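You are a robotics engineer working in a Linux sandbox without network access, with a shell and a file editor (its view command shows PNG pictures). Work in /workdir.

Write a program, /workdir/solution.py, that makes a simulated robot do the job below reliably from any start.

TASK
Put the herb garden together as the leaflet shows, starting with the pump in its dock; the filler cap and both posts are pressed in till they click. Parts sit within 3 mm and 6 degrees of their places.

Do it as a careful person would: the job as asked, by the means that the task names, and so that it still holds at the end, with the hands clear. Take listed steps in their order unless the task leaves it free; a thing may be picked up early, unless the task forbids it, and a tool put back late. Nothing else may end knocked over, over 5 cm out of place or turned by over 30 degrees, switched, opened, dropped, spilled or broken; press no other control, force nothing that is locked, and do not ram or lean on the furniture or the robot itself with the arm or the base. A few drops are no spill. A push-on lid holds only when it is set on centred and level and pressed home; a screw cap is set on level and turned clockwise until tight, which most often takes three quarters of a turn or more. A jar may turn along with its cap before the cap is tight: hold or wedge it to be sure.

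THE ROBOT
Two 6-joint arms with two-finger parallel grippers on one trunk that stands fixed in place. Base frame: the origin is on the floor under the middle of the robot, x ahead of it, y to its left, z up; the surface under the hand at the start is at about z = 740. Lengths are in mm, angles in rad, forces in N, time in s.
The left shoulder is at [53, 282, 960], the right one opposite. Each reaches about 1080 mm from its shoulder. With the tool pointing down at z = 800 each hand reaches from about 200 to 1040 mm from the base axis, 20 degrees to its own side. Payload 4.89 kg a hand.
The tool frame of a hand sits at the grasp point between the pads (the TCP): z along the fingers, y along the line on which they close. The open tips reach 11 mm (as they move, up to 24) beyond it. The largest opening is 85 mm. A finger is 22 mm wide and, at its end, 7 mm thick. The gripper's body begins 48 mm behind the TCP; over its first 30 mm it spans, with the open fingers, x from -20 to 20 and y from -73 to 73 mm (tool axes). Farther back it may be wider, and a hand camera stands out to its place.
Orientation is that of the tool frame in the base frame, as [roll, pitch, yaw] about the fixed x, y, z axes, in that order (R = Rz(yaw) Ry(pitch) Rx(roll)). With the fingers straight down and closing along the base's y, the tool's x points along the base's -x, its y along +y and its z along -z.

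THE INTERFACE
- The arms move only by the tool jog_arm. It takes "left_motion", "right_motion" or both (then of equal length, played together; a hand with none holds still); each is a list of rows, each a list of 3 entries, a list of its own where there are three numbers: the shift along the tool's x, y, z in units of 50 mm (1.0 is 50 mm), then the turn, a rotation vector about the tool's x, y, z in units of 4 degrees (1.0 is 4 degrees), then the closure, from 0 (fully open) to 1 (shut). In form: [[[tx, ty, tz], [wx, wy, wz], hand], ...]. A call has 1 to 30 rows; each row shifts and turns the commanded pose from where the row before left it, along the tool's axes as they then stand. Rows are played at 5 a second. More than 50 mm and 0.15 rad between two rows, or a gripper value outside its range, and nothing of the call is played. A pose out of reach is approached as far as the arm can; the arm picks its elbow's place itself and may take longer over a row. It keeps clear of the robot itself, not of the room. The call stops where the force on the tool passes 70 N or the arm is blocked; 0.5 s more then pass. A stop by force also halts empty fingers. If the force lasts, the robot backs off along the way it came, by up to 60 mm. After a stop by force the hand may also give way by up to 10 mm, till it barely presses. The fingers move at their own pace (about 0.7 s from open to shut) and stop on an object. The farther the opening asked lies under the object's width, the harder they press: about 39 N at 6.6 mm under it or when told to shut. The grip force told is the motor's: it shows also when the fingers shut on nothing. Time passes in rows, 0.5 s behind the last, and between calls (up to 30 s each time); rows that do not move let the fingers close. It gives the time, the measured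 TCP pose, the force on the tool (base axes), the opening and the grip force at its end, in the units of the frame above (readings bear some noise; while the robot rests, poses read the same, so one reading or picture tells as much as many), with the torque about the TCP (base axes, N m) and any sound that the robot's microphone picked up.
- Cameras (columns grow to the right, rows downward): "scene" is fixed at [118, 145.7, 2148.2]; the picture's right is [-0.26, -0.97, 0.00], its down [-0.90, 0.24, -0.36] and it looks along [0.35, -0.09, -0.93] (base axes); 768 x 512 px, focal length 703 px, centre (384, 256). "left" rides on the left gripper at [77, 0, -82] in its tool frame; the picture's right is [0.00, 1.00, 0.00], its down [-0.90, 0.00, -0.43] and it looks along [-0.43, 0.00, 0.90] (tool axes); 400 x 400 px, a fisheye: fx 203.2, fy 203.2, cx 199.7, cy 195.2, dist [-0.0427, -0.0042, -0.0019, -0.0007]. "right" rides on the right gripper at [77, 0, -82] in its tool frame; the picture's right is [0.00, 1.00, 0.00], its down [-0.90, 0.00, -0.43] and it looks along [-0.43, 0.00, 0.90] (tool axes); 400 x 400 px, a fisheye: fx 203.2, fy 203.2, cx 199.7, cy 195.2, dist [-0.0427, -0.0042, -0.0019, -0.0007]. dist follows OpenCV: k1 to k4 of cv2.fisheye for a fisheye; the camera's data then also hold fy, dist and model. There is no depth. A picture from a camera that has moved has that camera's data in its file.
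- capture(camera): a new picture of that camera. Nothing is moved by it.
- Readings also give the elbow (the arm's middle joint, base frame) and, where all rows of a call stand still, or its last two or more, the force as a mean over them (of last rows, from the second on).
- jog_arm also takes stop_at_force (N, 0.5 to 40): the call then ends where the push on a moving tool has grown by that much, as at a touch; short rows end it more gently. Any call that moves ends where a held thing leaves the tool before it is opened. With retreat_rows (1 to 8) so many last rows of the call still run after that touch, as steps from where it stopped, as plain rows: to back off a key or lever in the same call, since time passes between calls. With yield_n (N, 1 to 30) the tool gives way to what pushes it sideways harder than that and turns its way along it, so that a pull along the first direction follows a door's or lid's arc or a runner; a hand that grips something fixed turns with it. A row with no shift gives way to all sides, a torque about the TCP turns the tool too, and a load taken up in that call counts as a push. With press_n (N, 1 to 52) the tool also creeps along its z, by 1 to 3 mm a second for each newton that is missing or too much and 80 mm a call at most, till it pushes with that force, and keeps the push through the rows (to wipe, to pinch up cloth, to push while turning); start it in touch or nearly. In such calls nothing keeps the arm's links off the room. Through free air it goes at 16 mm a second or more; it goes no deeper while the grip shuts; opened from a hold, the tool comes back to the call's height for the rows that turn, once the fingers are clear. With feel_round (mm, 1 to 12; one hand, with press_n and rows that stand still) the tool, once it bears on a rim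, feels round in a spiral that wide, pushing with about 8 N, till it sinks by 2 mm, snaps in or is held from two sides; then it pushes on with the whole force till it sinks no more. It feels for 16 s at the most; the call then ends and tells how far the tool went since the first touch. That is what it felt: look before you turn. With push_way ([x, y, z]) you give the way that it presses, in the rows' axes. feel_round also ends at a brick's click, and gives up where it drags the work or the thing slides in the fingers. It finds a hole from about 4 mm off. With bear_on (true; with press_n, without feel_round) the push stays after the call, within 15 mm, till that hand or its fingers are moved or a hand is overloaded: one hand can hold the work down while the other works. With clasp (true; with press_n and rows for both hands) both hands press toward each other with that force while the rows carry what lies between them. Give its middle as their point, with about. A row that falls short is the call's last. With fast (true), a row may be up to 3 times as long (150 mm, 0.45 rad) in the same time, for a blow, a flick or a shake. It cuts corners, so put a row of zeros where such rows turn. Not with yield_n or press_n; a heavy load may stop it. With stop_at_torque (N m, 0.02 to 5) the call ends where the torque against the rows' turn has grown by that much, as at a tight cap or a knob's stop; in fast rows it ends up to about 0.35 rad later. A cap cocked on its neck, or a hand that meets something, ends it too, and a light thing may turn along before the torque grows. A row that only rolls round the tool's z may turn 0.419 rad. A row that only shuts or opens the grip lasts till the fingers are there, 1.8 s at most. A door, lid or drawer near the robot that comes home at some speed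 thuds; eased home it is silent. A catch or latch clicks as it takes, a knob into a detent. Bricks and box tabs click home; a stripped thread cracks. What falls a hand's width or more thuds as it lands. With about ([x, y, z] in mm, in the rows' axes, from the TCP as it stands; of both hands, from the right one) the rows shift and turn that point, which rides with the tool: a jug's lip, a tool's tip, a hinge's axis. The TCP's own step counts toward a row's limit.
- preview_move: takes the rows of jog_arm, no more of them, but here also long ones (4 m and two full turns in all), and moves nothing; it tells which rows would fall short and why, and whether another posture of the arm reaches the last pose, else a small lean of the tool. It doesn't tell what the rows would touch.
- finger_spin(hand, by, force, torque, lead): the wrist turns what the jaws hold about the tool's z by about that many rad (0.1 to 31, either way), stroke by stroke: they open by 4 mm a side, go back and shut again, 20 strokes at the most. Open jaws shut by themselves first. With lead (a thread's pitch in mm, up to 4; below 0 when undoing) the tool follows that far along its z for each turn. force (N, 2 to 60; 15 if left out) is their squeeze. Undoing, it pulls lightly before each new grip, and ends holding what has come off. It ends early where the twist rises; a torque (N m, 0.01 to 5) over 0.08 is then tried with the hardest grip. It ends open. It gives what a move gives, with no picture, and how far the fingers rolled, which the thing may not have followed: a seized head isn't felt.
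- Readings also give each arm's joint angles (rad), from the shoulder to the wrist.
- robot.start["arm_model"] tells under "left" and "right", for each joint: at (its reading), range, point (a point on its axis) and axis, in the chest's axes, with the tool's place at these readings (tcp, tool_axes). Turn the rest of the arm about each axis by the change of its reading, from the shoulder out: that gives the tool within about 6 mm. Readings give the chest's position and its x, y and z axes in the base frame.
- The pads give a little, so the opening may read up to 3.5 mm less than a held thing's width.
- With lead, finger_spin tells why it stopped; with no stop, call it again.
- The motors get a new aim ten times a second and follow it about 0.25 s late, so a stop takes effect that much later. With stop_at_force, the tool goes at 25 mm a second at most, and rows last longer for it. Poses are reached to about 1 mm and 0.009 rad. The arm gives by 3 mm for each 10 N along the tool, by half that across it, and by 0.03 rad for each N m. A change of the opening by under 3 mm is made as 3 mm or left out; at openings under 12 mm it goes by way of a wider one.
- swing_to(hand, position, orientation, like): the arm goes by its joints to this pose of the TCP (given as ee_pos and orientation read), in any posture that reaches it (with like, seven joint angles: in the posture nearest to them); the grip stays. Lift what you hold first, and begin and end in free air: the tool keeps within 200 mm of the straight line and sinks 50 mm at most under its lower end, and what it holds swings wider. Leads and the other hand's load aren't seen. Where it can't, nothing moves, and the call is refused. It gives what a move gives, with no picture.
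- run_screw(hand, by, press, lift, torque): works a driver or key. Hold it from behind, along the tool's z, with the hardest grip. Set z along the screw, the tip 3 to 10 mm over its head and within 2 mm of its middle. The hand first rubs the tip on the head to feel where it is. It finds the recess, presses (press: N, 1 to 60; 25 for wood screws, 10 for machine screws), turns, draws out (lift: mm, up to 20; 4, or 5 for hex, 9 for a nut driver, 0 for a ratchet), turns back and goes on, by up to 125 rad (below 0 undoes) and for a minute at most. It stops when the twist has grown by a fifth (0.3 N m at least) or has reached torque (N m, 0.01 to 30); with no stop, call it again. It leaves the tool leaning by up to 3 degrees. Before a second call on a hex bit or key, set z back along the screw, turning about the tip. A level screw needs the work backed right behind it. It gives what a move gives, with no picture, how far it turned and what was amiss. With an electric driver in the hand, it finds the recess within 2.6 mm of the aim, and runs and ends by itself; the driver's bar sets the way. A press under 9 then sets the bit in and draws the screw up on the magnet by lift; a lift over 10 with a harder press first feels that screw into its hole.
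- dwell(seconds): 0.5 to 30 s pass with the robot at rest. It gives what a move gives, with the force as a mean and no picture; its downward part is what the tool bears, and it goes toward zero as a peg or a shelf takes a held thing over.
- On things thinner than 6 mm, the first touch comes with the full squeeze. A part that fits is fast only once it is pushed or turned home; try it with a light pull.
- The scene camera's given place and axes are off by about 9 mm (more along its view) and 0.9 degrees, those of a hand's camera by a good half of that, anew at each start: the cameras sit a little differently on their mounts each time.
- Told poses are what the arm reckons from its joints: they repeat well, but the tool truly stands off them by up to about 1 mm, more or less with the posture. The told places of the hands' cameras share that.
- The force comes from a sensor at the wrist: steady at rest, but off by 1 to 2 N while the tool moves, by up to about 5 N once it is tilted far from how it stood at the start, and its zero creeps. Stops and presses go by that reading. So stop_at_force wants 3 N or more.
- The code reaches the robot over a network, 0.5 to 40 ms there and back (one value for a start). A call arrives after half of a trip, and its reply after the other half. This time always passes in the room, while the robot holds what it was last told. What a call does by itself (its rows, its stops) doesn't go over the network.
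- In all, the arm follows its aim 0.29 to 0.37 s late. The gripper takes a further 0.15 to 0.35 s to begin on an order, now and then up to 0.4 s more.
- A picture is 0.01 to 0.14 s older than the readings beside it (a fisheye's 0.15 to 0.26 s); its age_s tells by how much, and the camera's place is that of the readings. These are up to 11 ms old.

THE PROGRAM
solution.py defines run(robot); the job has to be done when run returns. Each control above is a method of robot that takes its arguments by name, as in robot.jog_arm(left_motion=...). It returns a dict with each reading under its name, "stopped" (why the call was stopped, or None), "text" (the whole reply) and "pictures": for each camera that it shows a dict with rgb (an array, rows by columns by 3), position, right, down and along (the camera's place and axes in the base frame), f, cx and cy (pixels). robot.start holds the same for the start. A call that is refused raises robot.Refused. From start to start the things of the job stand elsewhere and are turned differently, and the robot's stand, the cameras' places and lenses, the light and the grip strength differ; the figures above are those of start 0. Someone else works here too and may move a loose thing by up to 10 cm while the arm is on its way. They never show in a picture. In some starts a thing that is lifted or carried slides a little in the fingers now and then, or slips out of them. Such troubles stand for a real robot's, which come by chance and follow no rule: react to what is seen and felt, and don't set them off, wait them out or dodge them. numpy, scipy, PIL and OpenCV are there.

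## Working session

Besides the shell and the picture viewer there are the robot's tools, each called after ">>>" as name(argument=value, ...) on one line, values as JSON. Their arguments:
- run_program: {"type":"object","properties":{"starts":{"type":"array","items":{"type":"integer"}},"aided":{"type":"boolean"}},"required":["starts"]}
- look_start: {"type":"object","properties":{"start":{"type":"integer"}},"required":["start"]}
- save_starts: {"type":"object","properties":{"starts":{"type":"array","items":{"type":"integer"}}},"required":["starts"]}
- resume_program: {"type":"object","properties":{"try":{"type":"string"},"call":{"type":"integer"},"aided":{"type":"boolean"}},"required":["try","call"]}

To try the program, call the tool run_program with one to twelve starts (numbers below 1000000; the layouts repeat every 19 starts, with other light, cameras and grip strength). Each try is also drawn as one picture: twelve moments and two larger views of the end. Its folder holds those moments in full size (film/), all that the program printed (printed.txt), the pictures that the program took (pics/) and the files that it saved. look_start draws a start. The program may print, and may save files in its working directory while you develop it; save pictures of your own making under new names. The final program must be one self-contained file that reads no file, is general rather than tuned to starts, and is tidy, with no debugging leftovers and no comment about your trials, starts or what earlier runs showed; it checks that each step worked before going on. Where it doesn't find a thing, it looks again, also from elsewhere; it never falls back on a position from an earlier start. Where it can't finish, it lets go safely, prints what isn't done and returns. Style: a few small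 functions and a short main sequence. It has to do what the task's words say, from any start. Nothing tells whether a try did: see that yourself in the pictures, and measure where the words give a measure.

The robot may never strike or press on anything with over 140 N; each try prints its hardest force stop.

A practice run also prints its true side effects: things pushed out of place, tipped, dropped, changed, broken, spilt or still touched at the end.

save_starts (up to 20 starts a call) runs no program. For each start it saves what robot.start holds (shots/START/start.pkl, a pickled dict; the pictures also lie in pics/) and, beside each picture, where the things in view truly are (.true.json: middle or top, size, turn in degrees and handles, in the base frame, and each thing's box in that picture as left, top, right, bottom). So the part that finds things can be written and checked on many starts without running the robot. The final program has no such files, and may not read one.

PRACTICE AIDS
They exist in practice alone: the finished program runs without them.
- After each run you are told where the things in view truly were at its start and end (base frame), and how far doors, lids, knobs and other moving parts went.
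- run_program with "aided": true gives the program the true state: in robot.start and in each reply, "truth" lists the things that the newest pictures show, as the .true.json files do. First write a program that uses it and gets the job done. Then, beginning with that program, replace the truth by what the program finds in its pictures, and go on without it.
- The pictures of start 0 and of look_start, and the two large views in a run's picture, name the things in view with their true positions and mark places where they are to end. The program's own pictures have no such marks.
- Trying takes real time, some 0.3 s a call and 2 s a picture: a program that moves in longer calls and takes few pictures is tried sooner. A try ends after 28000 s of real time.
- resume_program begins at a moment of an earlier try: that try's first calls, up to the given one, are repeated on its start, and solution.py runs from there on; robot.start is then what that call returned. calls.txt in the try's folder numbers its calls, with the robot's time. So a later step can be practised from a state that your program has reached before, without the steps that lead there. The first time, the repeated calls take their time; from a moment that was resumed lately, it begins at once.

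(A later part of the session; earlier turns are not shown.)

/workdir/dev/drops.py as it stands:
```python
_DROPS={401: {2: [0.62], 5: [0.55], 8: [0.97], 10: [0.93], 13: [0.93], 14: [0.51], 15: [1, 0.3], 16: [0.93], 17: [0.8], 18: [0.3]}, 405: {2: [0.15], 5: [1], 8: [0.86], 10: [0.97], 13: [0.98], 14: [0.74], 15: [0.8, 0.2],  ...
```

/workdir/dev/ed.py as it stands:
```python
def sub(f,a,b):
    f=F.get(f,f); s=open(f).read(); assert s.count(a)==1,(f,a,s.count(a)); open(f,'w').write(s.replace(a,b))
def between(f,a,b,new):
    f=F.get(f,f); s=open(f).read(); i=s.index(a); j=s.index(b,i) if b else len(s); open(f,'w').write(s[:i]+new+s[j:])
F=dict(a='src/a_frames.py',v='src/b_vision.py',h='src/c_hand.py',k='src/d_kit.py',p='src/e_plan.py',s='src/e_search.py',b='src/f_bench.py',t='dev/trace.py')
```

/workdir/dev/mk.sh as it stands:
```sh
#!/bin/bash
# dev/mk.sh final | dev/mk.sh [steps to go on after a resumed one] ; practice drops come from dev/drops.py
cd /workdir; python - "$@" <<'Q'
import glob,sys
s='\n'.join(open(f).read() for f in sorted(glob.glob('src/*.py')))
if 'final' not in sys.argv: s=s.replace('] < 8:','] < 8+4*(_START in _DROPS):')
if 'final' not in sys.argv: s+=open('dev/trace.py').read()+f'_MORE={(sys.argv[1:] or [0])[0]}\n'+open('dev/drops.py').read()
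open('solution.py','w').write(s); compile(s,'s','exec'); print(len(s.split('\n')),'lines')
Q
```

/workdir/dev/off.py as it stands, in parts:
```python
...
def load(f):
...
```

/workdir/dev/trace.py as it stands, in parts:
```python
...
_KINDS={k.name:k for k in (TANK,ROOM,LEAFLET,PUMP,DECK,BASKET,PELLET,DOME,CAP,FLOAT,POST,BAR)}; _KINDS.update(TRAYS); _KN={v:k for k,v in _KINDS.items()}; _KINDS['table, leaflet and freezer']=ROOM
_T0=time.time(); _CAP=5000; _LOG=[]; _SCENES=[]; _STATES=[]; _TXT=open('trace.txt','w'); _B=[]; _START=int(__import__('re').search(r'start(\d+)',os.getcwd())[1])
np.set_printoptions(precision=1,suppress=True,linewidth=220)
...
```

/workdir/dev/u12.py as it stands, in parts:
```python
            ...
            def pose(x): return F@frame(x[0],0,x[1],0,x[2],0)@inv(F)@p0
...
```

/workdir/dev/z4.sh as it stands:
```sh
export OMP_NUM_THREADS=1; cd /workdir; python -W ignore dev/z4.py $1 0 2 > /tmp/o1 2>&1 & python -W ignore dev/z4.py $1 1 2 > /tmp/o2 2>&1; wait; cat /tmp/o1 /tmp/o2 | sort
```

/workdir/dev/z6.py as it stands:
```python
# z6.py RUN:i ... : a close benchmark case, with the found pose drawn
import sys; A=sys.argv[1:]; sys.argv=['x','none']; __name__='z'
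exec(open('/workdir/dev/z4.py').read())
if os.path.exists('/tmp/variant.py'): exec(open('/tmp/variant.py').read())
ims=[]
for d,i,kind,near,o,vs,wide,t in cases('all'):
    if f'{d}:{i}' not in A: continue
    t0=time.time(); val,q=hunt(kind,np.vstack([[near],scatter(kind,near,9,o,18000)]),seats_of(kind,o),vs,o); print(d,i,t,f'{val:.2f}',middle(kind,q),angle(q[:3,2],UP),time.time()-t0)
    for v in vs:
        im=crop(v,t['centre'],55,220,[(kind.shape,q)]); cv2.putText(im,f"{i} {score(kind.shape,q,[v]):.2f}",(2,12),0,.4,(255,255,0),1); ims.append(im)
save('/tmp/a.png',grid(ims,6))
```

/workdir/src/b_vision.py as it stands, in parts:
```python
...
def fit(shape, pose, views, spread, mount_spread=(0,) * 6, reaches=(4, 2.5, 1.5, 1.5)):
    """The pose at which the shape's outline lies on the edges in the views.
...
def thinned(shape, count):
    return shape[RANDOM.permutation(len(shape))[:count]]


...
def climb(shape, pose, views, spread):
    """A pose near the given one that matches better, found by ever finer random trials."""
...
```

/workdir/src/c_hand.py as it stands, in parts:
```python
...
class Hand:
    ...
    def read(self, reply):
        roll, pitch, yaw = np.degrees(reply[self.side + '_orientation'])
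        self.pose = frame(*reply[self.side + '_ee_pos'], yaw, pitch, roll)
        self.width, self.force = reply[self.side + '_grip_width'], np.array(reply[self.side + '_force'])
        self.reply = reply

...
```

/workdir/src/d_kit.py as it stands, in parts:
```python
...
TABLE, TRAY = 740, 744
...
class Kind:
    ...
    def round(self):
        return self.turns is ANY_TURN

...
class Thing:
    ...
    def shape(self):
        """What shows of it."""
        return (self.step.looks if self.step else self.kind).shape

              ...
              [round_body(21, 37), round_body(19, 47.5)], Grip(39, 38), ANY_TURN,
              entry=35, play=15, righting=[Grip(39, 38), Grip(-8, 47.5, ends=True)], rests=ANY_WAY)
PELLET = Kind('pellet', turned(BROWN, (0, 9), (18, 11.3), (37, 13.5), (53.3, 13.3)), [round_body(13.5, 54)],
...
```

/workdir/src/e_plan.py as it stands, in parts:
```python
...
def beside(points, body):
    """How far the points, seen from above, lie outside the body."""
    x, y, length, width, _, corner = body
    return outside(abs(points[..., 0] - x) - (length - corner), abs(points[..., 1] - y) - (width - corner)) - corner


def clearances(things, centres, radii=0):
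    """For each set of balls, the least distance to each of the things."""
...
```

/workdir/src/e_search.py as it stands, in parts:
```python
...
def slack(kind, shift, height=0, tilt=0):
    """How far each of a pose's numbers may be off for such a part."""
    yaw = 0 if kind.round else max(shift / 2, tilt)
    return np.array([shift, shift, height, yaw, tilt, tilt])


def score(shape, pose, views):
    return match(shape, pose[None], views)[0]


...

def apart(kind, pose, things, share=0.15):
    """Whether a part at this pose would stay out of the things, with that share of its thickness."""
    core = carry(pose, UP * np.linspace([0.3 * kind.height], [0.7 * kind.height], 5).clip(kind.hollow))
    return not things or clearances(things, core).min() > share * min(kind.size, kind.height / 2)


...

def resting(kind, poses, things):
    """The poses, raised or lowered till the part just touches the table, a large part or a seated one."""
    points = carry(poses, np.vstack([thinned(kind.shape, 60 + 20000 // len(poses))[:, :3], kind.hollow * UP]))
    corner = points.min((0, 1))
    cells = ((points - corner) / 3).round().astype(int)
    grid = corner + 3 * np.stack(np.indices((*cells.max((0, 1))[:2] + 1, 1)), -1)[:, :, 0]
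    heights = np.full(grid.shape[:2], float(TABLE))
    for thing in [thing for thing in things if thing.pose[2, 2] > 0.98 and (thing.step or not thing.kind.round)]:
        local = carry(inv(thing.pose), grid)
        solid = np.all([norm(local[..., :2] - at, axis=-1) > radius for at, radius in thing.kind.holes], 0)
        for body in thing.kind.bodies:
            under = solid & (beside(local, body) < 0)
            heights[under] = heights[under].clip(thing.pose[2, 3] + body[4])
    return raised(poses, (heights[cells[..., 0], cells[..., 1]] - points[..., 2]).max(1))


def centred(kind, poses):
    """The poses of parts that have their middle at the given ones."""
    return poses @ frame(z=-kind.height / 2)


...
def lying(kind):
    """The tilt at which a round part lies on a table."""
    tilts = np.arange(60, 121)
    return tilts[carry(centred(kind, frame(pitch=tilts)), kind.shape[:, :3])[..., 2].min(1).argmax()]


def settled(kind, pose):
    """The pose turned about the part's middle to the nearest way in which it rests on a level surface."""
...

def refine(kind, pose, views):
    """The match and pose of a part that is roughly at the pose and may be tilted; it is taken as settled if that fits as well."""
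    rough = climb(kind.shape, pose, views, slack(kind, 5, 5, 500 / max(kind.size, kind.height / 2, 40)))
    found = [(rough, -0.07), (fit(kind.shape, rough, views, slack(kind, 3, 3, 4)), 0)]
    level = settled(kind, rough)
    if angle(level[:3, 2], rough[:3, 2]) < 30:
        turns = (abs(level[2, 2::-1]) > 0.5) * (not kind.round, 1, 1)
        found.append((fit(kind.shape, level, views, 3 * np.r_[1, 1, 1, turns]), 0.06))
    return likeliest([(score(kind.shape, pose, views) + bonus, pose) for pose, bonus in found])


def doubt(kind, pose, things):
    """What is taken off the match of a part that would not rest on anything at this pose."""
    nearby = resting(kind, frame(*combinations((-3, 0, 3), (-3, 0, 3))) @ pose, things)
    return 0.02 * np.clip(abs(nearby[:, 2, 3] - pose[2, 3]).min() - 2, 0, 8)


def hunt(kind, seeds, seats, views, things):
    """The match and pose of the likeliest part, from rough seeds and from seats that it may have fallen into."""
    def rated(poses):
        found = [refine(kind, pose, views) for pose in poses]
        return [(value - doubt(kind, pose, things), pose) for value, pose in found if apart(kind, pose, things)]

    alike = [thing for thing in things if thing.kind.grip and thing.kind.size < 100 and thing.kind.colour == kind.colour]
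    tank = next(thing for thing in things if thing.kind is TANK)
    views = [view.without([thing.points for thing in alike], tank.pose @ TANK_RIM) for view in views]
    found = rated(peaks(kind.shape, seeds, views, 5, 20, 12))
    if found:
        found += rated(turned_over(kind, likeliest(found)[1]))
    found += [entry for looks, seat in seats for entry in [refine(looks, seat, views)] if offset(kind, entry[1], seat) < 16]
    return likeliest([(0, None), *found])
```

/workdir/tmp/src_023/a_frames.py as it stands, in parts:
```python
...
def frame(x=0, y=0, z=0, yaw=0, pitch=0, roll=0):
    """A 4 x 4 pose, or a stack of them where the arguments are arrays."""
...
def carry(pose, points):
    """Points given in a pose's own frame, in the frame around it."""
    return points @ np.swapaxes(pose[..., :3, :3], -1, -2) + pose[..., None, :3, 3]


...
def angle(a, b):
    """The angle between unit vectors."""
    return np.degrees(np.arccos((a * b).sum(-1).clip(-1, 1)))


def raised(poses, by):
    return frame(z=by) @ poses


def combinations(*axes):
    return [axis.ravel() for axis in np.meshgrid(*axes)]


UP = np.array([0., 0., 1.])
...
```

```bash
cd /workdir; export OMP_NUM_THREADS=1; python - <<'E'
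exec(open('dev/ed.py').read())
between('s',"def resting(","def centred(",'''def ground(points, things):
    """The height of the table, a large part or a seated one under each of the points."""
    corner = points.reshape(-1, 3).min(0)
    x, y, _ = np.moveaxis(((points - corner) / 3).round().astype(int), -1, 0)
    grid = corner + 3 * np.stack(np.indices((x.max() + 1, y.max() + 1, 1)), -1)[:, :, 0]
    heights = np.full(grid.shape[:2], float(TABLE))
    for thing in [thing for thing in things if thing.pose[2, 2] > 0.98 and (thing.step or not thing.kind.round)]:
        local = carry(inv(thing.pose), grid)
        solid = np.all([norm(local[..., :2] - at, axis=-1) > radius for at, radius in thing.kind.holes], 0)
        for body in thing.kind.bodies:
            under = solid & (beside(local, body) < 0)
            heights[under] = heights[under].clip(thing.pose[2, 3] + body[4])
    return heights[x, y]


def resting(kind, poses, things):
    """The poses, raised or lowered till the part just touches the ground."""
    points = carry(poses, np.vstack([thinned(kind.shape, 60 + 20000 // len(poses))[:, :3], kind.hollow * UP]))
    return raised(poses, (ground(points, things) - points[..., 2]).max(1))


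''')
between('s',"def refine(","    alike = [",'''def refine(kind, pose, views):
    """Matches and poses of a part that is roughly at the pose and may be tilted; a settled pose is favoured."""
    rough = climb(kind.shape, pose, views, slack(kind, 5, 5, 500 / max(kind.size, kind.height / 2, 40)))
    found = [(rough, -0.07), (fit(kind.shape, rough, views, slack(kind, 3, 3, 4)), 0)]
    level = settled(kind, rough)
    if angle(level[:3, 2], rough[:3, 2]) < 30:
        turns = (abs(level[2, 2::-1]) > 0.5) * (not kind.round, 1, 1)
        found.append((fit(kind.shape, level, views, 3 * np.r_[1, 1, 1, turns]), 0.06))
    return [(score(kind.shape, pose, views) + bonus, pose) for pose, bonus in found]


def doubt(kind, pose, things):
    """What is taken off the match of a part that would not rest on anything at this pose, or would not lie flat there."""
    nearby, points = resting(kind, frame(*combinations((-3, 0, 3), (-3, 0, 3))) @ pose, things), carry(pose, kind.shape[:, :3])
    propped = abs(angle(pose[:3, 2], UP) - lying(kind)) < 0.5 and points[:, 2].min() - np.median(ground(points, things)) > 3
    return 0.02 * np.clip(abs(nearby[:, 2, 3] - pose[2, 3]).min() - 2, 0, 8) + 0.07 * propped


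def hunt(kind, seeds, seats, views, things):
    """The match and pose of the likeliest part, from rough seeds and from seats that it may have fallen into."""
    def rated(poses):
        found = [entry for pose in poses for entry in refine(kind, pose, views)]
        return [(value - doubt(kind, pose, things), pose) for value, pose in found if value > 0.2 and apart(kind, pose, things)]

''')
sub('s',"for entry in [refine(looks, seat, views)] if","for entry in refine(looks, seat, views) if")
E
bash dev/z4.sh pell;  bash dev/z4.sh bask
```

```text
023_start405 80 pellet [982.0, 70.0, 752.0] 84 -> 0.78 err 5 tilt 83
023_start414 97 pellet [815.0, -43.0, 807.0] 0 -> 1.00 err 4 tilt 14
023_start417 110 pellet [810.0, -51.0, 831.0] 35 -> 0.77 err 18 tilt 0
023_start417 116 pellet [810.0, -51.0, 831.0] 35 -> 0.72 err 19 tilt 12
023_start417 122 pellet [810.0, -51.0, 831.0] 35 -> 0.68 err 26 tilt 19
bad 2 of 31 [1.88 1.85 0.97]
bad 3 of 32 [2.12 1.91 0.98]
020_start64 73 basket [909.0, -352.0, 766.0] 91 -> 0.69 err 2 tilt 114
020_start67 48 basket [855.0, -18.0, 837.0] 0 -> 0.84 err 4 tilt 0
bad 0 of 20 [0.84 0.69 0.9 ]
bad 2 of 21 [1.17 2.36 0.87]
```

```bash
cd /workdir; export OMP_NUM_THREADS=1; python - <<'E'
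exec(open('dev/ed.py').read())
sub('s','''def apart(kind''','''def over_hole(points, thing):
    local = carry(inv(thing.pose), points)
    return np.any([norm(local[..., :2] - at, axis=-1) < radius for at, radius in thing.kind.holes], 0)


def apart(kind''')
sub('s',"    return not things or clearances(things, core)","    things = [thing for thing in things if not (thing.step and over_hole(core, thing).any())]\n    return not things or clearances(things, core)")
sub('s',"""        local = carry(inv(thing.pose), grid)
        solid = np.all([norm(local[..., :2] - at, axis=-1) > radius for at, radius in thing.kind.holes], 0)
""","""        local, solid = carry(inv(thing.pose), grid), ~over_hole(grid, thing)
""")
sub('k',"entry=35, play=15, righting","entry=35, play=15, holes=[((0, 0), 15.5)], righting")
E
bash dev/z4.sh pell; timeout 100 python -W ignore dev/z6.py 023_start417:110 023_start417:122 023_start414:97 023_start405:80 | cut -c1-20,110-
```

```text
023_start405 80 pellet [982.0, 70.0, 752.0] 84 -> 0.78 err 5 tilt 83
bad 0 of 31 [1.5  0.85 0.98]
bad 1 of 32 [1.67 1.11 0.98]
023_start405 80 {'na5.0, 'tilt': 84, 'foot_top_z': [730.0, 774.0]} 0.80 [980.2   69.18 748.49] 83.00018072326874 8.491362810134888
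023_start414 97 {'na65.0, 'tilt': 0, 'foot_top_z': [780.0, 834.0]} 1.06 [815.18 -42.91 808.92] 0.0 7.896193027496338
023_start417 110 {'n-142.0, 'tilt': 35, 'foot_top_z': [801.0, 862.0]} 0.77 [811.96 -49.08 832.96] 43.04105485167311 7.440627813339233
023_start417 122 {'n-142.0, 'tilt': 35, 'foot_top_z': [801.0, 862.0]} 0.89 [809.88 -50.43 832.23] 32.464366896430214 7.430094242095947
```

View /tmp/a.png

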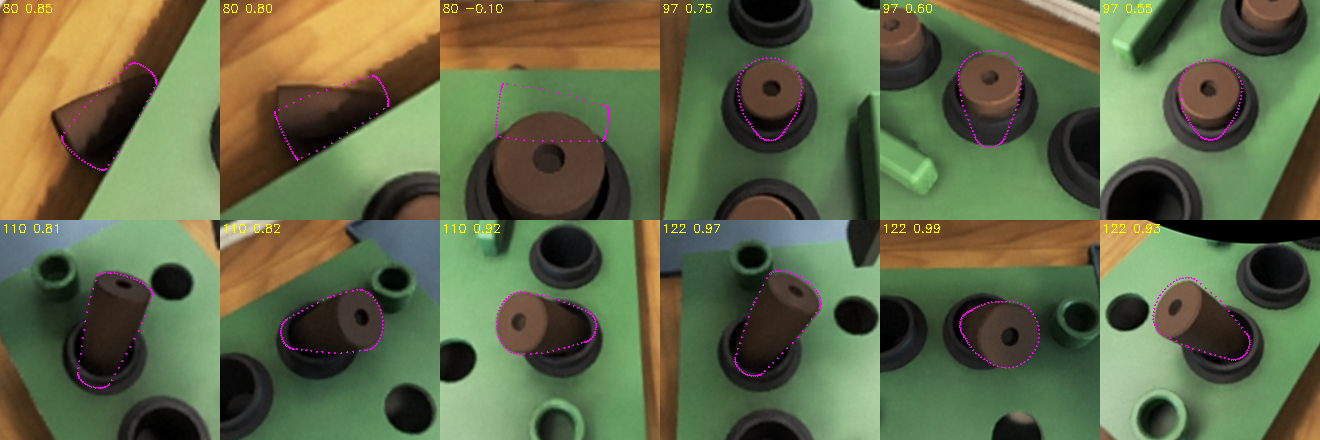

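```bash
cd /workdir; grep -n "" runs/023_start412/trace.txt | awk '/STEP 0/{f=1} f&&n++<22' | cut -c1-220; grep -n "pump" runs/023_start412/trace.txt | head -8 | cut -c1-200; python - <<'E'
import pickle
L=pickle.load(open('/workdir/runs/023_start412/log.pkl','rb')); s=set()
for l in L[:60]:
    for t in l['truth'] or []:
        if t['name']=='water pump' and tuple(t['centre']) not in s: s.add(tuple(t['centre'])); print(l['call'],t['centre'],t['tilt'])
print([ (k,p[:3,3].round()) for k,p,*_ in L[20]['things'] if k in('tank','tray')])
E
```

```text
65:STEP 0 pump at call 40
66:  #42 t145 l look_at/travel/move n30 [ 613.4 -201.1  996.8  179.6   -0.     0.1] lag[ 0.3  0.8 -0.5] w85.1 F[0.8 0.1 0. ]   
67:  #43 t147 l look_at/travel/move n7 [ 677.6 -190.8  833.9 -179.4   -0.1    0. ] lag[ 0.7  0.5 -0.6] w85.1 F[0.7 0.1 0.7]   
68:  #44 pic 18
69:LOCATE pump mate [ 757.2 -191.8  740.    -0.2] moved [-1.3 -2.3  0.  -0.5  0.   0. ] m0.88 
70:  #45 t153 l look_at/travel/move n30 [600.5 346.9 843.5  27.8  -7.8   0.1] lag[-0.4  0.6  0.2] w85.1 F[-0.1 -0.6 -0.3]   
71:  #46 t156 l look_at/travel/move n11 [580.5 495.  843.1  85.   -9.8  -0. ] lag[ 0.7  0.5 -0.2] w85.1 F[ 0.1 -0.5  0.1]   
72:  #47 pic 19
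73:LOCATE pump part [572.6 398.7 744.   -1.2] moved [-0.1  0.5  0.   3.9  0.   0. ] m0.95 true-est [-0.6 -0.7  0. ] tilt 0 yaw -0.8
74:  #48 t158 l take/travel/move n8 [572.9 395.3 828.2  88.7 -19.9  -0.1] lag[ 0.4  0.5 -0. ] w50.4 F[-0.3 -0.2  0.6]   
75:  #49 t161 l bring/take/creep n11 [572.8 395.5 795.3  88.7 -19.9  -0.1] lag[0.3 0.7 0.5] w50.4 F[-1.1 -1.   0.6]   
76:  #50 t163 l bring/take/grip n1 [573.  395.6 795.5  88.8 -20.3   0.1] lag[0.4 0.6 0.5] w40.0 F[-0.3 -0.6  0.9]   
77:  #51 t164 l bring/take/move n6 [572.2 395.1 879.8  88.8 -20.2   0.2] lag[-0.5 -0.1 -0.2] w40.0 F[-0.1 -0.3 -1.9] HELD [572.1 398.1 828.3] true-est [-0.2 -0.1 -0.3] tilt 0 yaw 0.1  
78:TAKE pump w40 left pitch 20 plan 38
79:  #52 t166 l put/travel/move n30 [606.1 288.2 879.3  56.3 -20.1   0.2] lag[-151.1  477.    55.8] w0.0 F[-0.1  0.   0.1] HELD [607.6 290.7 827.8] true-est [-224.7   48.3 -542.8] tilt 59 yaw 39.6 STOP stopped in row 6 (
80:TROUBLE install the pump slipped out of the fingers
81:Looking again, as the pump slipped out of the fingers.
82:  #53 t167 l run/let_go/grip n1 [606.1 288.3 879.3  56.3 -20.1   0.1] lag[-0.   0.1  0. ] w10.1 F[0.2 0.2 0.5]   HEARD thud
83:  #54 t169 l run/let_go/move n4 [605.7 288.5 939.5  56.3 -20.1   0.1] lag[-0.4  0.3  0.2] w10.1 F[-0.2 -0.6  0. ]   
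84:  #55 t173 l look_at/travel/move n13 [822.9  75.4 899.1  59.9  10.1  -0.1] lag[-0.3 -0.8 -0.2] w85.1 F[ 0.  -0.9 -0.4]   
85:  #56 pic 20
86:  #57 t178 l look_at/travel/move n19 [706.6 -40.4 905.6 -29.9  -9.8  -0. ] lag[-0.  -0.4 -0.1] w85.1 F[ 0.5 -0.3  0. ]   
20:    pump [572.7 398.2 744.   -5. ] true-est [-0.7 -0.2  0. ] tilt 0 yaw 3.0
65:STEP 0 pump at call 40
69:LOCATE pump mate [ 757.2 -191.8  740.    -0.2] moved [-1.3 -2.3  0.  -0.5  0.   0. ] m0.88 
73:LOCATE pump part [572.6 398.7 744.   -1.2] moved [-0.1  0.5  0.   3.9  0.   0. ] m0.95 true-est [-0.6 -0.7  0. ] tilt 0 yaw -0.8
78:TAKE pump w40 left pitch 20 plan 38
80:TROUBLE install the pump slipped out of the fingers
81:Looking again, as the pump slipped out of the fingers.
90:INSPECT [745.  -63.8 740.  -90.1] lost ['pump']
3 [572.0, 398.0, 769.0] 0
56 [368.0, 518.0, 25.0] 0
[('tank', array([745., -63., 740.]))]
```

```bash
cd /workdir; echo '_DROPS={}' > dev/drops.py; sed -i 's/_CAP=5000/_CAP=3000/' dev/trace.py; dev/mk.sh; cp -r src tmp/src_024
```

```text
1578 lines
```

>>> run_program(starts=[500,501,502,503,504,505,506,507])

```text
start 500: the program ran to its end; ended at 1435 s after 495 calls; force stops 0; side effects: none; picture: runs/024_start500/film.png
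truly, at the start (base frame, mm): water pump middle [724.0, 414.0, 769.0], turned 5.0 degrees; grow deck middle [868.0, 254.0, 760.0], turned 5.0 degrees; grow basket middle [738.0, -263.0, 768.0], turned 132.0 degrees; peat pellet middle [711.0, -334.0, 771.0], turned 153.0 degrees; sprout dome middle [726.0, -449.0, 761.0], turned 143.0 degrees; grow basket middle [813.0, -269.0, 768.0], turned -86.0 degrees; peat pellet middle [820.0, -357.0, 771.0], turned -86.0 degrees; sprout dome middle [827.0, -445.0, 761.0], turned -86.0 degrees; grow basket middle [893.0, -263.0, 768.0], turned -86.0 degrees; peat pellet middle [867.0, -331.0, 771.0], turned -64.0 degrees; sprout dome middle [907.0, -439.0, 761.0], turned -86.0 degrees; grow basket middle [972.0, -245.0, 768.0], turned -40.0 degrees; peat pellet middle [932.0, -381.0, 771.0], turned -118.0 degrees; sprout dome middle [987.0, -432.0, 761.0], turned -86.0 degrees; float stick middle [864.0, 426.0, 784.0], turned -85.0 degrees; light bar middle [858.0, 372.0, 752.0], turned 5.0 degrees
truly, at the end (base frame, mm): grow deck middle [895.0, -13.0, 816.0], turned -90.0 degrees; grow basket middle [917.0, 72.0, 801.0], turned 155.0 degrees; peat pellet middle [919.0, 72.0, 807.0], turned -164.0 degrees; sprout dome middle [917.0, 72.0, 833.0], turned -170.0 degrees; grow basket middle [916.0, 15.0, 801.0], turned -13.0 degrees; peat pellet middle [917.0, 15.0, 807.0], turned -57.0 degrees; sprout dome middle [915.0, 15.0, 833.0], turned -10.0 degrees; grow basket middle [917.0, -41.0, 801.0], turned -65.0 degrees; peat pellet middle [916.0, -42.0, 807.0], turned -24.0 degrees; sprout dome middle [917.0, -41.0, 833.0], turned 8.0 degrees; grow basket middle [917.0, -97.0, 801.0], turned 1.0 degrees; peat pellet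 middle [917.0, -97.0, 807.0], turned -50.0 degrees; sprout dome middle [917.0, -97.0, 833.0], turned 8.0 degrees; float stick middle [858.0, 87.0, 808.0], turned -116.0 degrees; light bar middle [917.0, -14.0, 971.0], turned -90.0 degrees; filler cap middle [859.0, -113.0, 819.0], turned -65.0 degrees

start 501: the program ran to its end; ended at 982 s after 375 calls; force stops 0; side effects: none; picture: runs/024_start501/film.png
truly, at the start (base frame, mm): water pump middle [612.0, 311.0, 769.0], turned 9.0 degrees; grow deck middle [766.0, 160.0, 760.0], turned 9.0 degrees; grow basket middle [608.0, -319.0, 768.0], turned 114.0 degrees; peat pellet middle [632.0, -390.0, 771.0], turned 40.0 degrees; sprout dome middle [640.0, -529.0, 761.0], turned -90.0 degrees; grow basket middle [714.0, -347.0, 768.0], turned -138.0 degrees; peat pellet middle [750.0, -440.0, 771.0], turned -159.0 degrees; sprout dome middle [720.0, -529.0, 761.0], turned -90.0 degrees; grow basket middle [800.0, -375.0, 768.0], turned -73.0 degrees; peat pellet middle [835.0, -476.0, 771.0], turned 107.0 degrees; sprout dome middle [800.0, -529.0, 761.0], turned -90.0 degrees; grow basket middle [895.0, -348.0, 768.0], turned -15.0 degrees; peat pellet middle [889.0, -471.0, 771.0], turned 27.0 degrees; sprout dome middle [880.0, -529.0, 761.0], turned -90.0 degrees; float stick middle [777.0, 329.0, 784.0], turned -77.0 degrees; light bar middle [748.0, 277.0, 752.0], turned 9.0 degrees
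truly, at the end (base frame, mm): grow deck middle [796.0, -114.0, 816.0], turned -90.0 degrees; grow basket middle [818.0, -30.0, 801.0], turned 164.0 degrees; peat pellet middle [817.0, -29.0, 807.0], turned 110.0 degrees; sprout dome middle [818.0, -30.0, 833.0], turned -13.0 degrees; grow basket middle [818.0, -86.0, 801.0], turned -67.0 degrees; peat pellet middle [817.0, -87.0, 807.0], turned -89.0 degrees; sprout dome middle [818.0, -86.0, 833.0], turned 7.0 degrees; grow basket middle [817.0, -142.0, 801.0], turned -133.0 degrees; peat pellet middle [819.0, -142.0, 807.0], turned 56.0 degrees; sprout dome middle [817.0, -142.0, 833.0], turned -93.0 degrees; grow basket middle [818.0, -198.0, 801.0], turned 45.0 degrees; peat pellet middle [819.0, -199.0, 807.0], turned 106.0 degrees; sprout dome middle [818.0, -199.0, 833.0], turned 49.0 degrees; float stick middle [759.0, -13.0, 808.0], turned -118.0 degrees; light bar middle [818.0, -115.0, 971.0], turned -90.0 degrees; filler cap middle [760.0, -214.0, 819.0], turned -41.0 degrees

start 502: the program ran to its end; ended at 1313 s after 449 calls; force stops 0; side effects: none; picture: runs/024_start502/film.png
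truly, at the start (base frame, mm): water pump middle [680.0, 424.0, 769.0], turned 0.0 degrees; grow deck middle [810.0, 252.0, 760.0], turned 0.0 degrees; grow basket middle [697.0, -234.0, 768.0], turned 114.0 degrees; peat pellet middle [625.0, -275.0, 767.0], turned -102.0 degrees; sprout dome middle [688.0, -402.0, 761.0], turned 99.0 degrees; grow basket middle [780.0, -220.0, 768.0], turned 165.0 degrees; peat pellet middle [784.0, -361.0, 771.0], turned -138.0 degrees; sprout dome middle [778.0, -448.0, 761.0], turned -6.0 degrees; grow basket middle [850.0, -253.0, 768.0], turned -90.0 degrees; peat pellet middle [885.0, -311.0, 771.0], turned 18.0 degrees; sprout dome middle [853.0, -414.0, 761.0], turned -18.0 degrees; grow basket middle [930.0, -253.0, 768.0], turned -90.0 degrees; peat pellet middle [939.0, -303.0, 771.0], turned 103.0 degrees; sprout dome middle [944.0, -417.0, 761.0], turned 116.0 degrees; float stick middle [820.0, 424.0, 784.0], turned -90.0 degrees; light bar middle [810.0, 371.0, 752.0], turned 0.0 degrees
truly, at the end (base frame, mm): grow deck middle [846.0, -14.0, 816.0], turned -90.0 degrees; grow basket middle [868.0, 71.0, 801.0], turned 153.0 degrees; peat pellet middle [867.0, 70.0, 807.0], turned -53.0 degrees; sprout dome middle [868.0, 70.0, 833.0], turned 166.0 degrees; grow basket middle [867.0, 14.0, 801.0], turned 175.0 degrees; peat pellet middle [867.0, 14.0, 807.0], turned -79.0 degrees; sprout dome middle [866.0, 14.0, 833.0], turned 104.0 degrees; grow basket middle [868.0, -42.0, 801.0], turned -30.0 degrees; peat pellet middle [868.0, -43.0, 807.0], turned 67.0 degrees; sprout dome middle [868.0, -43.0, 833.0], turned 112.0 degrees; grow basket middle [867.0, -98.0, 801.0], turned 10.0 degrees; peat pellet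 middle [867.0, -99.0, 807.0], turned 163.0 degrees; sprout dome middle [867.0, -98.0, 833.0], turned -134.0 degrees; float stick middle [810.0, 86.0, 808.0], turned -100.0 degrees; light bar middle [869.0, -14.0, 971.0], turned -90.0 degrees; filler cap middle [810.0, -114.0, 819.0], turned -171.0 degrees

start 503: the program ran to its end; ended at 3050 s after 916 calls; force stops 0; side effects: garden dome1 on the floor; picture: runs/024_start503/film.png
truly, at the start (base frame, mm): water pump middle [612.0, 373.0, 769.0], turned 3.0 degrees; grow deck middle [750.0, 208.0, 760.0], turned 3.0 degrees; grow basket middle [631.0, -343.0, 768.0], turned -98.0 degrees; peat pellet middle [659.0, -429.0, 771.0], turned -80.0 degrees; sprout dome middle [640.0, -479.0, 761.0], turned -90.0 degrees; grow basket middle [720.0, -303.0, 768.0], turned -90.0 degrees; peat pellet middle [720.0, -363.0, 771.0], turned 107.0 degrees; sprout dome middle [717.0, -451.0, 761.0], turned 95.0 degrees; grow basket middle [815.0, -300.0, 768.0], turned 109.0 degrees; peat pellet middle [797.0, -423.0, 771.0], turned -4.0 degrees; sprout dome middle [800.0, -479.0, 761.0], turned -90.0 degrees; grow basket middle [900.0, -323.0, 768.0], turned 175.0 degrees; peat pellet middle [880.0, -391.0, 771.0], turned -90.0 degrees; sprout dome middle [866.0, -506.0, 761.0], turned -108.0 degrees; float stick middle [745.0, 401.0, 784.0], turned -165.0 degrees; light bar middle [744.0, 327.0, 752.0], turned 3.0 degrees
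truly, at the end (base frame, mm): grow deck middle [795.0, -63.0, 816.0], turned -90.0 degrees; grow basket middle [817.0, 21.0, 801.0], turned -48.0 degrees; peat pellet middle [817.0, 20.0, 807.0], turned 11.0 degrees; sprout dome middle [817.0, 21.0, 833.0], turned -13.0 degrees; grow basket middle [817.0, -35.0, 801.0], turned 27.0 degrees; peat pellet middle [817.0, -34.0, 807.0], turned 178.0 degrees; grow basket middle [817.0, -92.0, 801.0], turned 158.0 degrees; peat pellet middle [819.0, -92.0, 807.0], turned 96.0 degrees; sprout dome middle [817.0, -35.0, 833.0], turned 32.0 degrees; grow basket middle [818.0, -148.0, 801.0], turned -135.0 degrees; peat pellet middle [818.0, -148.0, 807.0], turned -10.0 degrees; sprout dome middle [817.0, -92.0, 833.0], turned 64.0 degrees; float stick middle [745.0, 401.0, 784.0], turned -165.0 degrees; light bar middle [744.0, 327.0, 752.0], turned 3.0 degrees; filler cap middle [684.0, 377.0, 756.0], turned -87.0 degrees; light post middle [816.0, 384.0, 828.0], turned -87.0 degrees

start 504: the program ran to its end; ended at 1459 s after 502 calls; force stops 0; side effects: none; picture: runs/024_start504/film.png
truly, at the start (base frame, mm): water pump middle [672.0, 419.0, 769.0], turned 4.0 degrees; grow deck middle [815.0, 257.0, 760.0], turned 4.0 degrees; grow basket middle [727.0, -290.0, 768.0], turned 93.0 degrees; peat pellet middle [731.0, -343.0, 771.0], turned 63.0 degrees; sprout dome middle [688.0, -423.0, 761.0], turned 147.0 degrees; grow basket middle [794.0, -229.0, 768.0], turned -111.0 degrees; peat pellet middle [797.0, -322.0, 771.0], turned -122.0 degrees; sprout dome middle [789.0, -435.0, 761.0], turned -89.0 degrees; grow basket middle [866.0, -257.0, 768.0], turned -89.0 degrees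; peat pellet middle [844.0, -464.0, 771.0], turned 102.0 degrees; sprout dome middle [874.0, -401.0, 761.0], turned 23.0 degrees; grow basket middle [946.0, -256.0, 768.0], turned -89.0 degrees; peat pellet middle [946.0, -312.0, 771.0], turned -94.0 degrees; sprout dome middle [949.0, -431.0, 761.0], turned -89.0 degrees; float stick middle [832.0, 448.0, 784.0], turned 47.0 degrees; light bar middle [806.0, 376.0, 752.0], turned 4.0 degrees
truly, at the end (base frame, mm): grow deck middle [846.0, -14.0, 816.0], turned -90.0 degrees; grow basket middle [867.0, 69.0, 801.0], turned -176.0 degrees; peat pellet middle [868.0, 71.0, 807.0], turned 103.0 degrees; sprout dome middle [868.0, 69.0, 833.0], turned -140.0 degrees; grow basket middle [868.0, 15.0, 801.0], turned -92.0 degrees; peat pellet middle [868.0, 15.0, 807.0], turned -72.0 degrees; sprout dome middle [867.0, 14.0, 833.0], turned 16.0 degrees; grow basket middle [867.0, -43.0, 801.0], turned -39.0 degrees; peat pellet middle [867.0, -42.0, 807.0], turned -147.0 degrees; sprout dome middle [867.0, -43.0, 833.0], turned 83.0 degrees; grow basket middle [868.0, -98.0, 801.0], turned -79.0 degrees; peat pellet middle [867.0, -98.0, 807.0], turned -44.0 degrees; sprout dome middle [867.0, -98.0, 833.0], turned 30.0 degrees; float stick middle [809.0, 86.0, 808.0], turned 37.0 degrees; light bar middle [868.0, -15.0, 971.0], turned -90.0 degrees; filler cap middle [810.0, -114.0, 819.0], turned -175.0 degrees

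start 505: the program ran to its end; ended at 1415 s after 490 calls; force stops 0; side effects: none; picture: runs/024_start505/film.png
truly, at the start (base frame, mm): water pump middle [575.0, 507.0, 769.0], turned -3.0 degrees; grow deck middle [695.0, 328.0, 760.0], turned -3.0 degrees; grow basket middle [605.0, -241.0, 768.0], turned -161.0 degrees; peat pellet middle [563.0, -319.0, 771.0], turned 122.0 degrees; sprout dome middle [596.0, -390.0, 761.0], turned -86.0 degrees; grow basket middle [678.0, -184.0, 768.0], turned -54.0 degrees; peat pellet middle [750.0, -267.0, 771.0], turned -43.0 degrees; sprout dome middle [676.0, -385.0, 761.0], turned -86.0 degrees; grow basket middle [743.0, -203.0, 768.0], turned -86.0 degrees; peat pellet middle [718.0, -322.0, 771.0], turned -103.0 degrees; sprout dome middle [756.0, -379.0, 761.0], turned -86.0 degrees; grow basket middle [823.0, -198.0, 768.0], turned -86.0 degrees; peat pellet middle [682.0, -269.0, 771.0], turned 10.0 degrees; sprout dome middle [836.0, -373.0, 761.0], turned -86.0 degrees; float stick middle [692.0, 498.0, 784.0], turned -112.0 degrees; light bar middle [702.0, 447.0, 752.0], turned -3.0 degrees
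truly, at the end (base frame, mm): grow deck middle [745.0, 36.0, 816.0], turned -90.0 degrees; grow basket middle [767.0, 119.0, 801.0], turned -132.0 degrees; peat pellet middle [768.0, 119.0, 807.0], turned 172.0 degrees; sprout dome middle [766.0, 120.0, 833.0], turned -20.0 degrees; grow basket middle [767.0, 64.0, 801.0], turned -14.0 degrees; peat pellet middle [766.0, -49.0, 807.0], turned 16.0 degrees; sprout dome middle [766.0, 64.0, 833.0], turned 32.0 degrees; grow basket middle [767.0, 7.0, 801.0], turned -88.0 degrees; peat pellet middle [765.0, 7.0, 807.0], turned -15.0 degrees; sprout dome middle [765.0, 7.0, 833.0], turned 163.0 degrees; grow basket middle [766.0, -49.0, 801.0], turned -36.0 degrees; peat pellet middle [766.0, 64.0, 807.0], turned 69.0 degrees; sprout dome middle [766.0, -49.0, 833.0], turned 34.0 degrees; float stick middle [709.0, 136.0, 808.0], turned -143.0 degrees; light bar middle [767.0, 35.0, 971.0], turned -90.0 degrees; filler cap middle [708.0, -64.0, 819.0], turned -83.0 degrees

start 506: the program ran to its end; ended at 1859 s after 617 calls; force stops 0; side effects: none; picture: runs/024_start506/film.png
truly, at the start (base frame, mm): water pump middle [680.0, 347.0, 769.0], turned -6.0 degrees; grow deck middle [792.0, 163.0, 760.0], turned -6.0 degrees; grow basket middle [644.0, -344.0, 768.0], turned -28.0 degrees; peat pellet middle [709.0, -478.0, 771.0], turned 88.0 degrees; sprout dome middle [704.0, -549.0, 761.0], turned -82.0 degrees; grow basket middle [766.0, -335.0, 768.0], turned -177.0 degrees; peat pellet middle [772.0, -482.0, 771.0], turned -107.0 degrees; sprout dome middle [794.0, -547.0, 761.0], turned 7.0 degrees; grow basket middle [854.0, -344.0, 768.0], turned -82.0 degrees; peat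 pellet middle [786.0, -429.0, 771.0], turned 163.0 degrees; sprout dome middle [874.0, -547.0, 761.0], turned 165.0 degrees; grow basket middle [917.0, -342.0, 768.0], turned -82.0 degrees; peat pellet middle [929.0, -429.0, 771.0], turned -82.0 degrees; sprout dome middle [941.0, -516.0, 761.0], turned -82.0 degrees; float stick middle [819.0, 333.0, 784.0], turned -96.0 degrees; light bar middle [804.0, 281.0, 752.0], turned -6.0 degrees
truly, at the end (base frame, mm): grow deck middle [846.0, -112.0, 816.0], turned -90.0 degrees; grow basket middle [867.0, -28.0, 801.0], turned 23.0 degrees; peat pellet middle [867.0, -28.0, 807.0], turned 157.0 degrees; sprout dome middle [866.0, -28.0, 833.0], turned -5.0 degrees; grow basket middle [867.0, -84.0, 801.0], turned -126.0 degrees; peat pellet middle [867.0, -83.0, 807.0], turned 37.0 degrees; sprout dome middle [867.0, -84.0, 833.0], turned 103.0 degrees; grow basket middle [868.0, -141.0, 801.0], turned -142.0 degrees; peat pellet middle [867.0, -140.0, 807.0], turned -146.0 degrees; sprout dome middle [868.0, -141.0, 833.0], turned -56.0 degrees; grow basket middle [868.0, -197.0, 801.0], turned -22.0 degrees; peat pellet middle [868.0, -196.0, 807.0], turned -22.0 degrees; sprout dome middle [868.0, -197.0, 833.0], turned 26.0 degrees; float stick middle [810.0, -12.0, 808.0], turned -120.0 degrees; light bar middle [868.0, -111.0, 971.0], turned 90.0 degrees; filler cap middle [810.0, -212.0, 819.0], turned 165.0 degrees

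start 507: the program ran to its end; ended at 1191 s after 436 calls; force stops 0; side effects: none; picture: runs/024_start507/film.png
truly, at the start (base frame, mm): water pump middle [572.0, 398.0, 769.0], turned -2.0 degrees; grow deck middle [697.0, 223.0, 760.0], turned -2.0 degrees; grow basket middle [569.0, -307.0, 768.0], turned 80.0 degrees; peat pellet middle [622.0, -419.0, 771.0], turned 104.0 degrees; sprout dome middle [565.0, -498.0, 761.0], turned 145.0 degrees; grow basket middle [669.0, -309.0, 768.0], turned -91.0 degrees; peat pellet middle [719.0, -393.0, 771.0], turned -132.0 degrees; sprout dome middle [675.0, -504.0, 761.0], turned 130.0 degrees; grow basket middle [743.0, -337.0, 768.0], turned -172.0 degrees; peat pellet middle [843.0, -435.0, 771.0], turned 18.0 degrees; sprout dome middle [753.0, -467.0, 761.0], turned 146.0 degrees; grow basket middle [816.0, -298.0, 768.0], turned -67.0 degrees; peat pellet middle [809.0, -381.0, 771.0], turned 12.0 degrees; sprout dome middle [826.0, -488.0, 761.0], turned -91.0 degrees; float stick middle [712.0, 394.0, 784.0], turned -92.0 degrees; light bar middle [701.0, 342.0, 752.0], turned -2.0 degrees
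truly, at the end (base frame, mm): grow deck middle [744.0, -64.0, 816.0], turned -90.0 degrees; grow basket middle [766.0, 21.0, 801.0], turned 119.0 degrees; peat pellet middle [766.0, 19.0, 807.0], turned 174.0 degrees; sprout dome middle [766.0, 21.0, 833.0], turned -103.0 degrees; grow basket middle [767.0, -36.0, 801.0], turned -31.0 degrees; peat pellet middle [767.0, -37.0, 807.0], turned -61.0 degrees; sprout dome middle [767.0, -36.0, 833.0], turned -100.0 degrees; grow basket middle [766.0, -92.0, 801.0], turned 97.0 degrees; peat pellet middle [766.0, -148.0, 807.0], turned 118.0 degrees; sprout dome middle [767.0, -92.0, 833.0], turned 128.0 degrees; grow basket middle [766.0, -148.0, 801.0], turned -8.0 degrees; peat pellet middle [766.0, -92.0, 807.0], turned 93.0 degrees; sprout dome middle [765.0, -148.0, 833.0], turned 29.0 degrees; float stick middle [709.0, 35.0, 808.0], turned -110.0 degrees; light bar middle [767.0, -65.0, 971.0], turned -90.0 degrees; filler cap middle [708.0, -164.0, 819.0], turned -162.0 degrees
```

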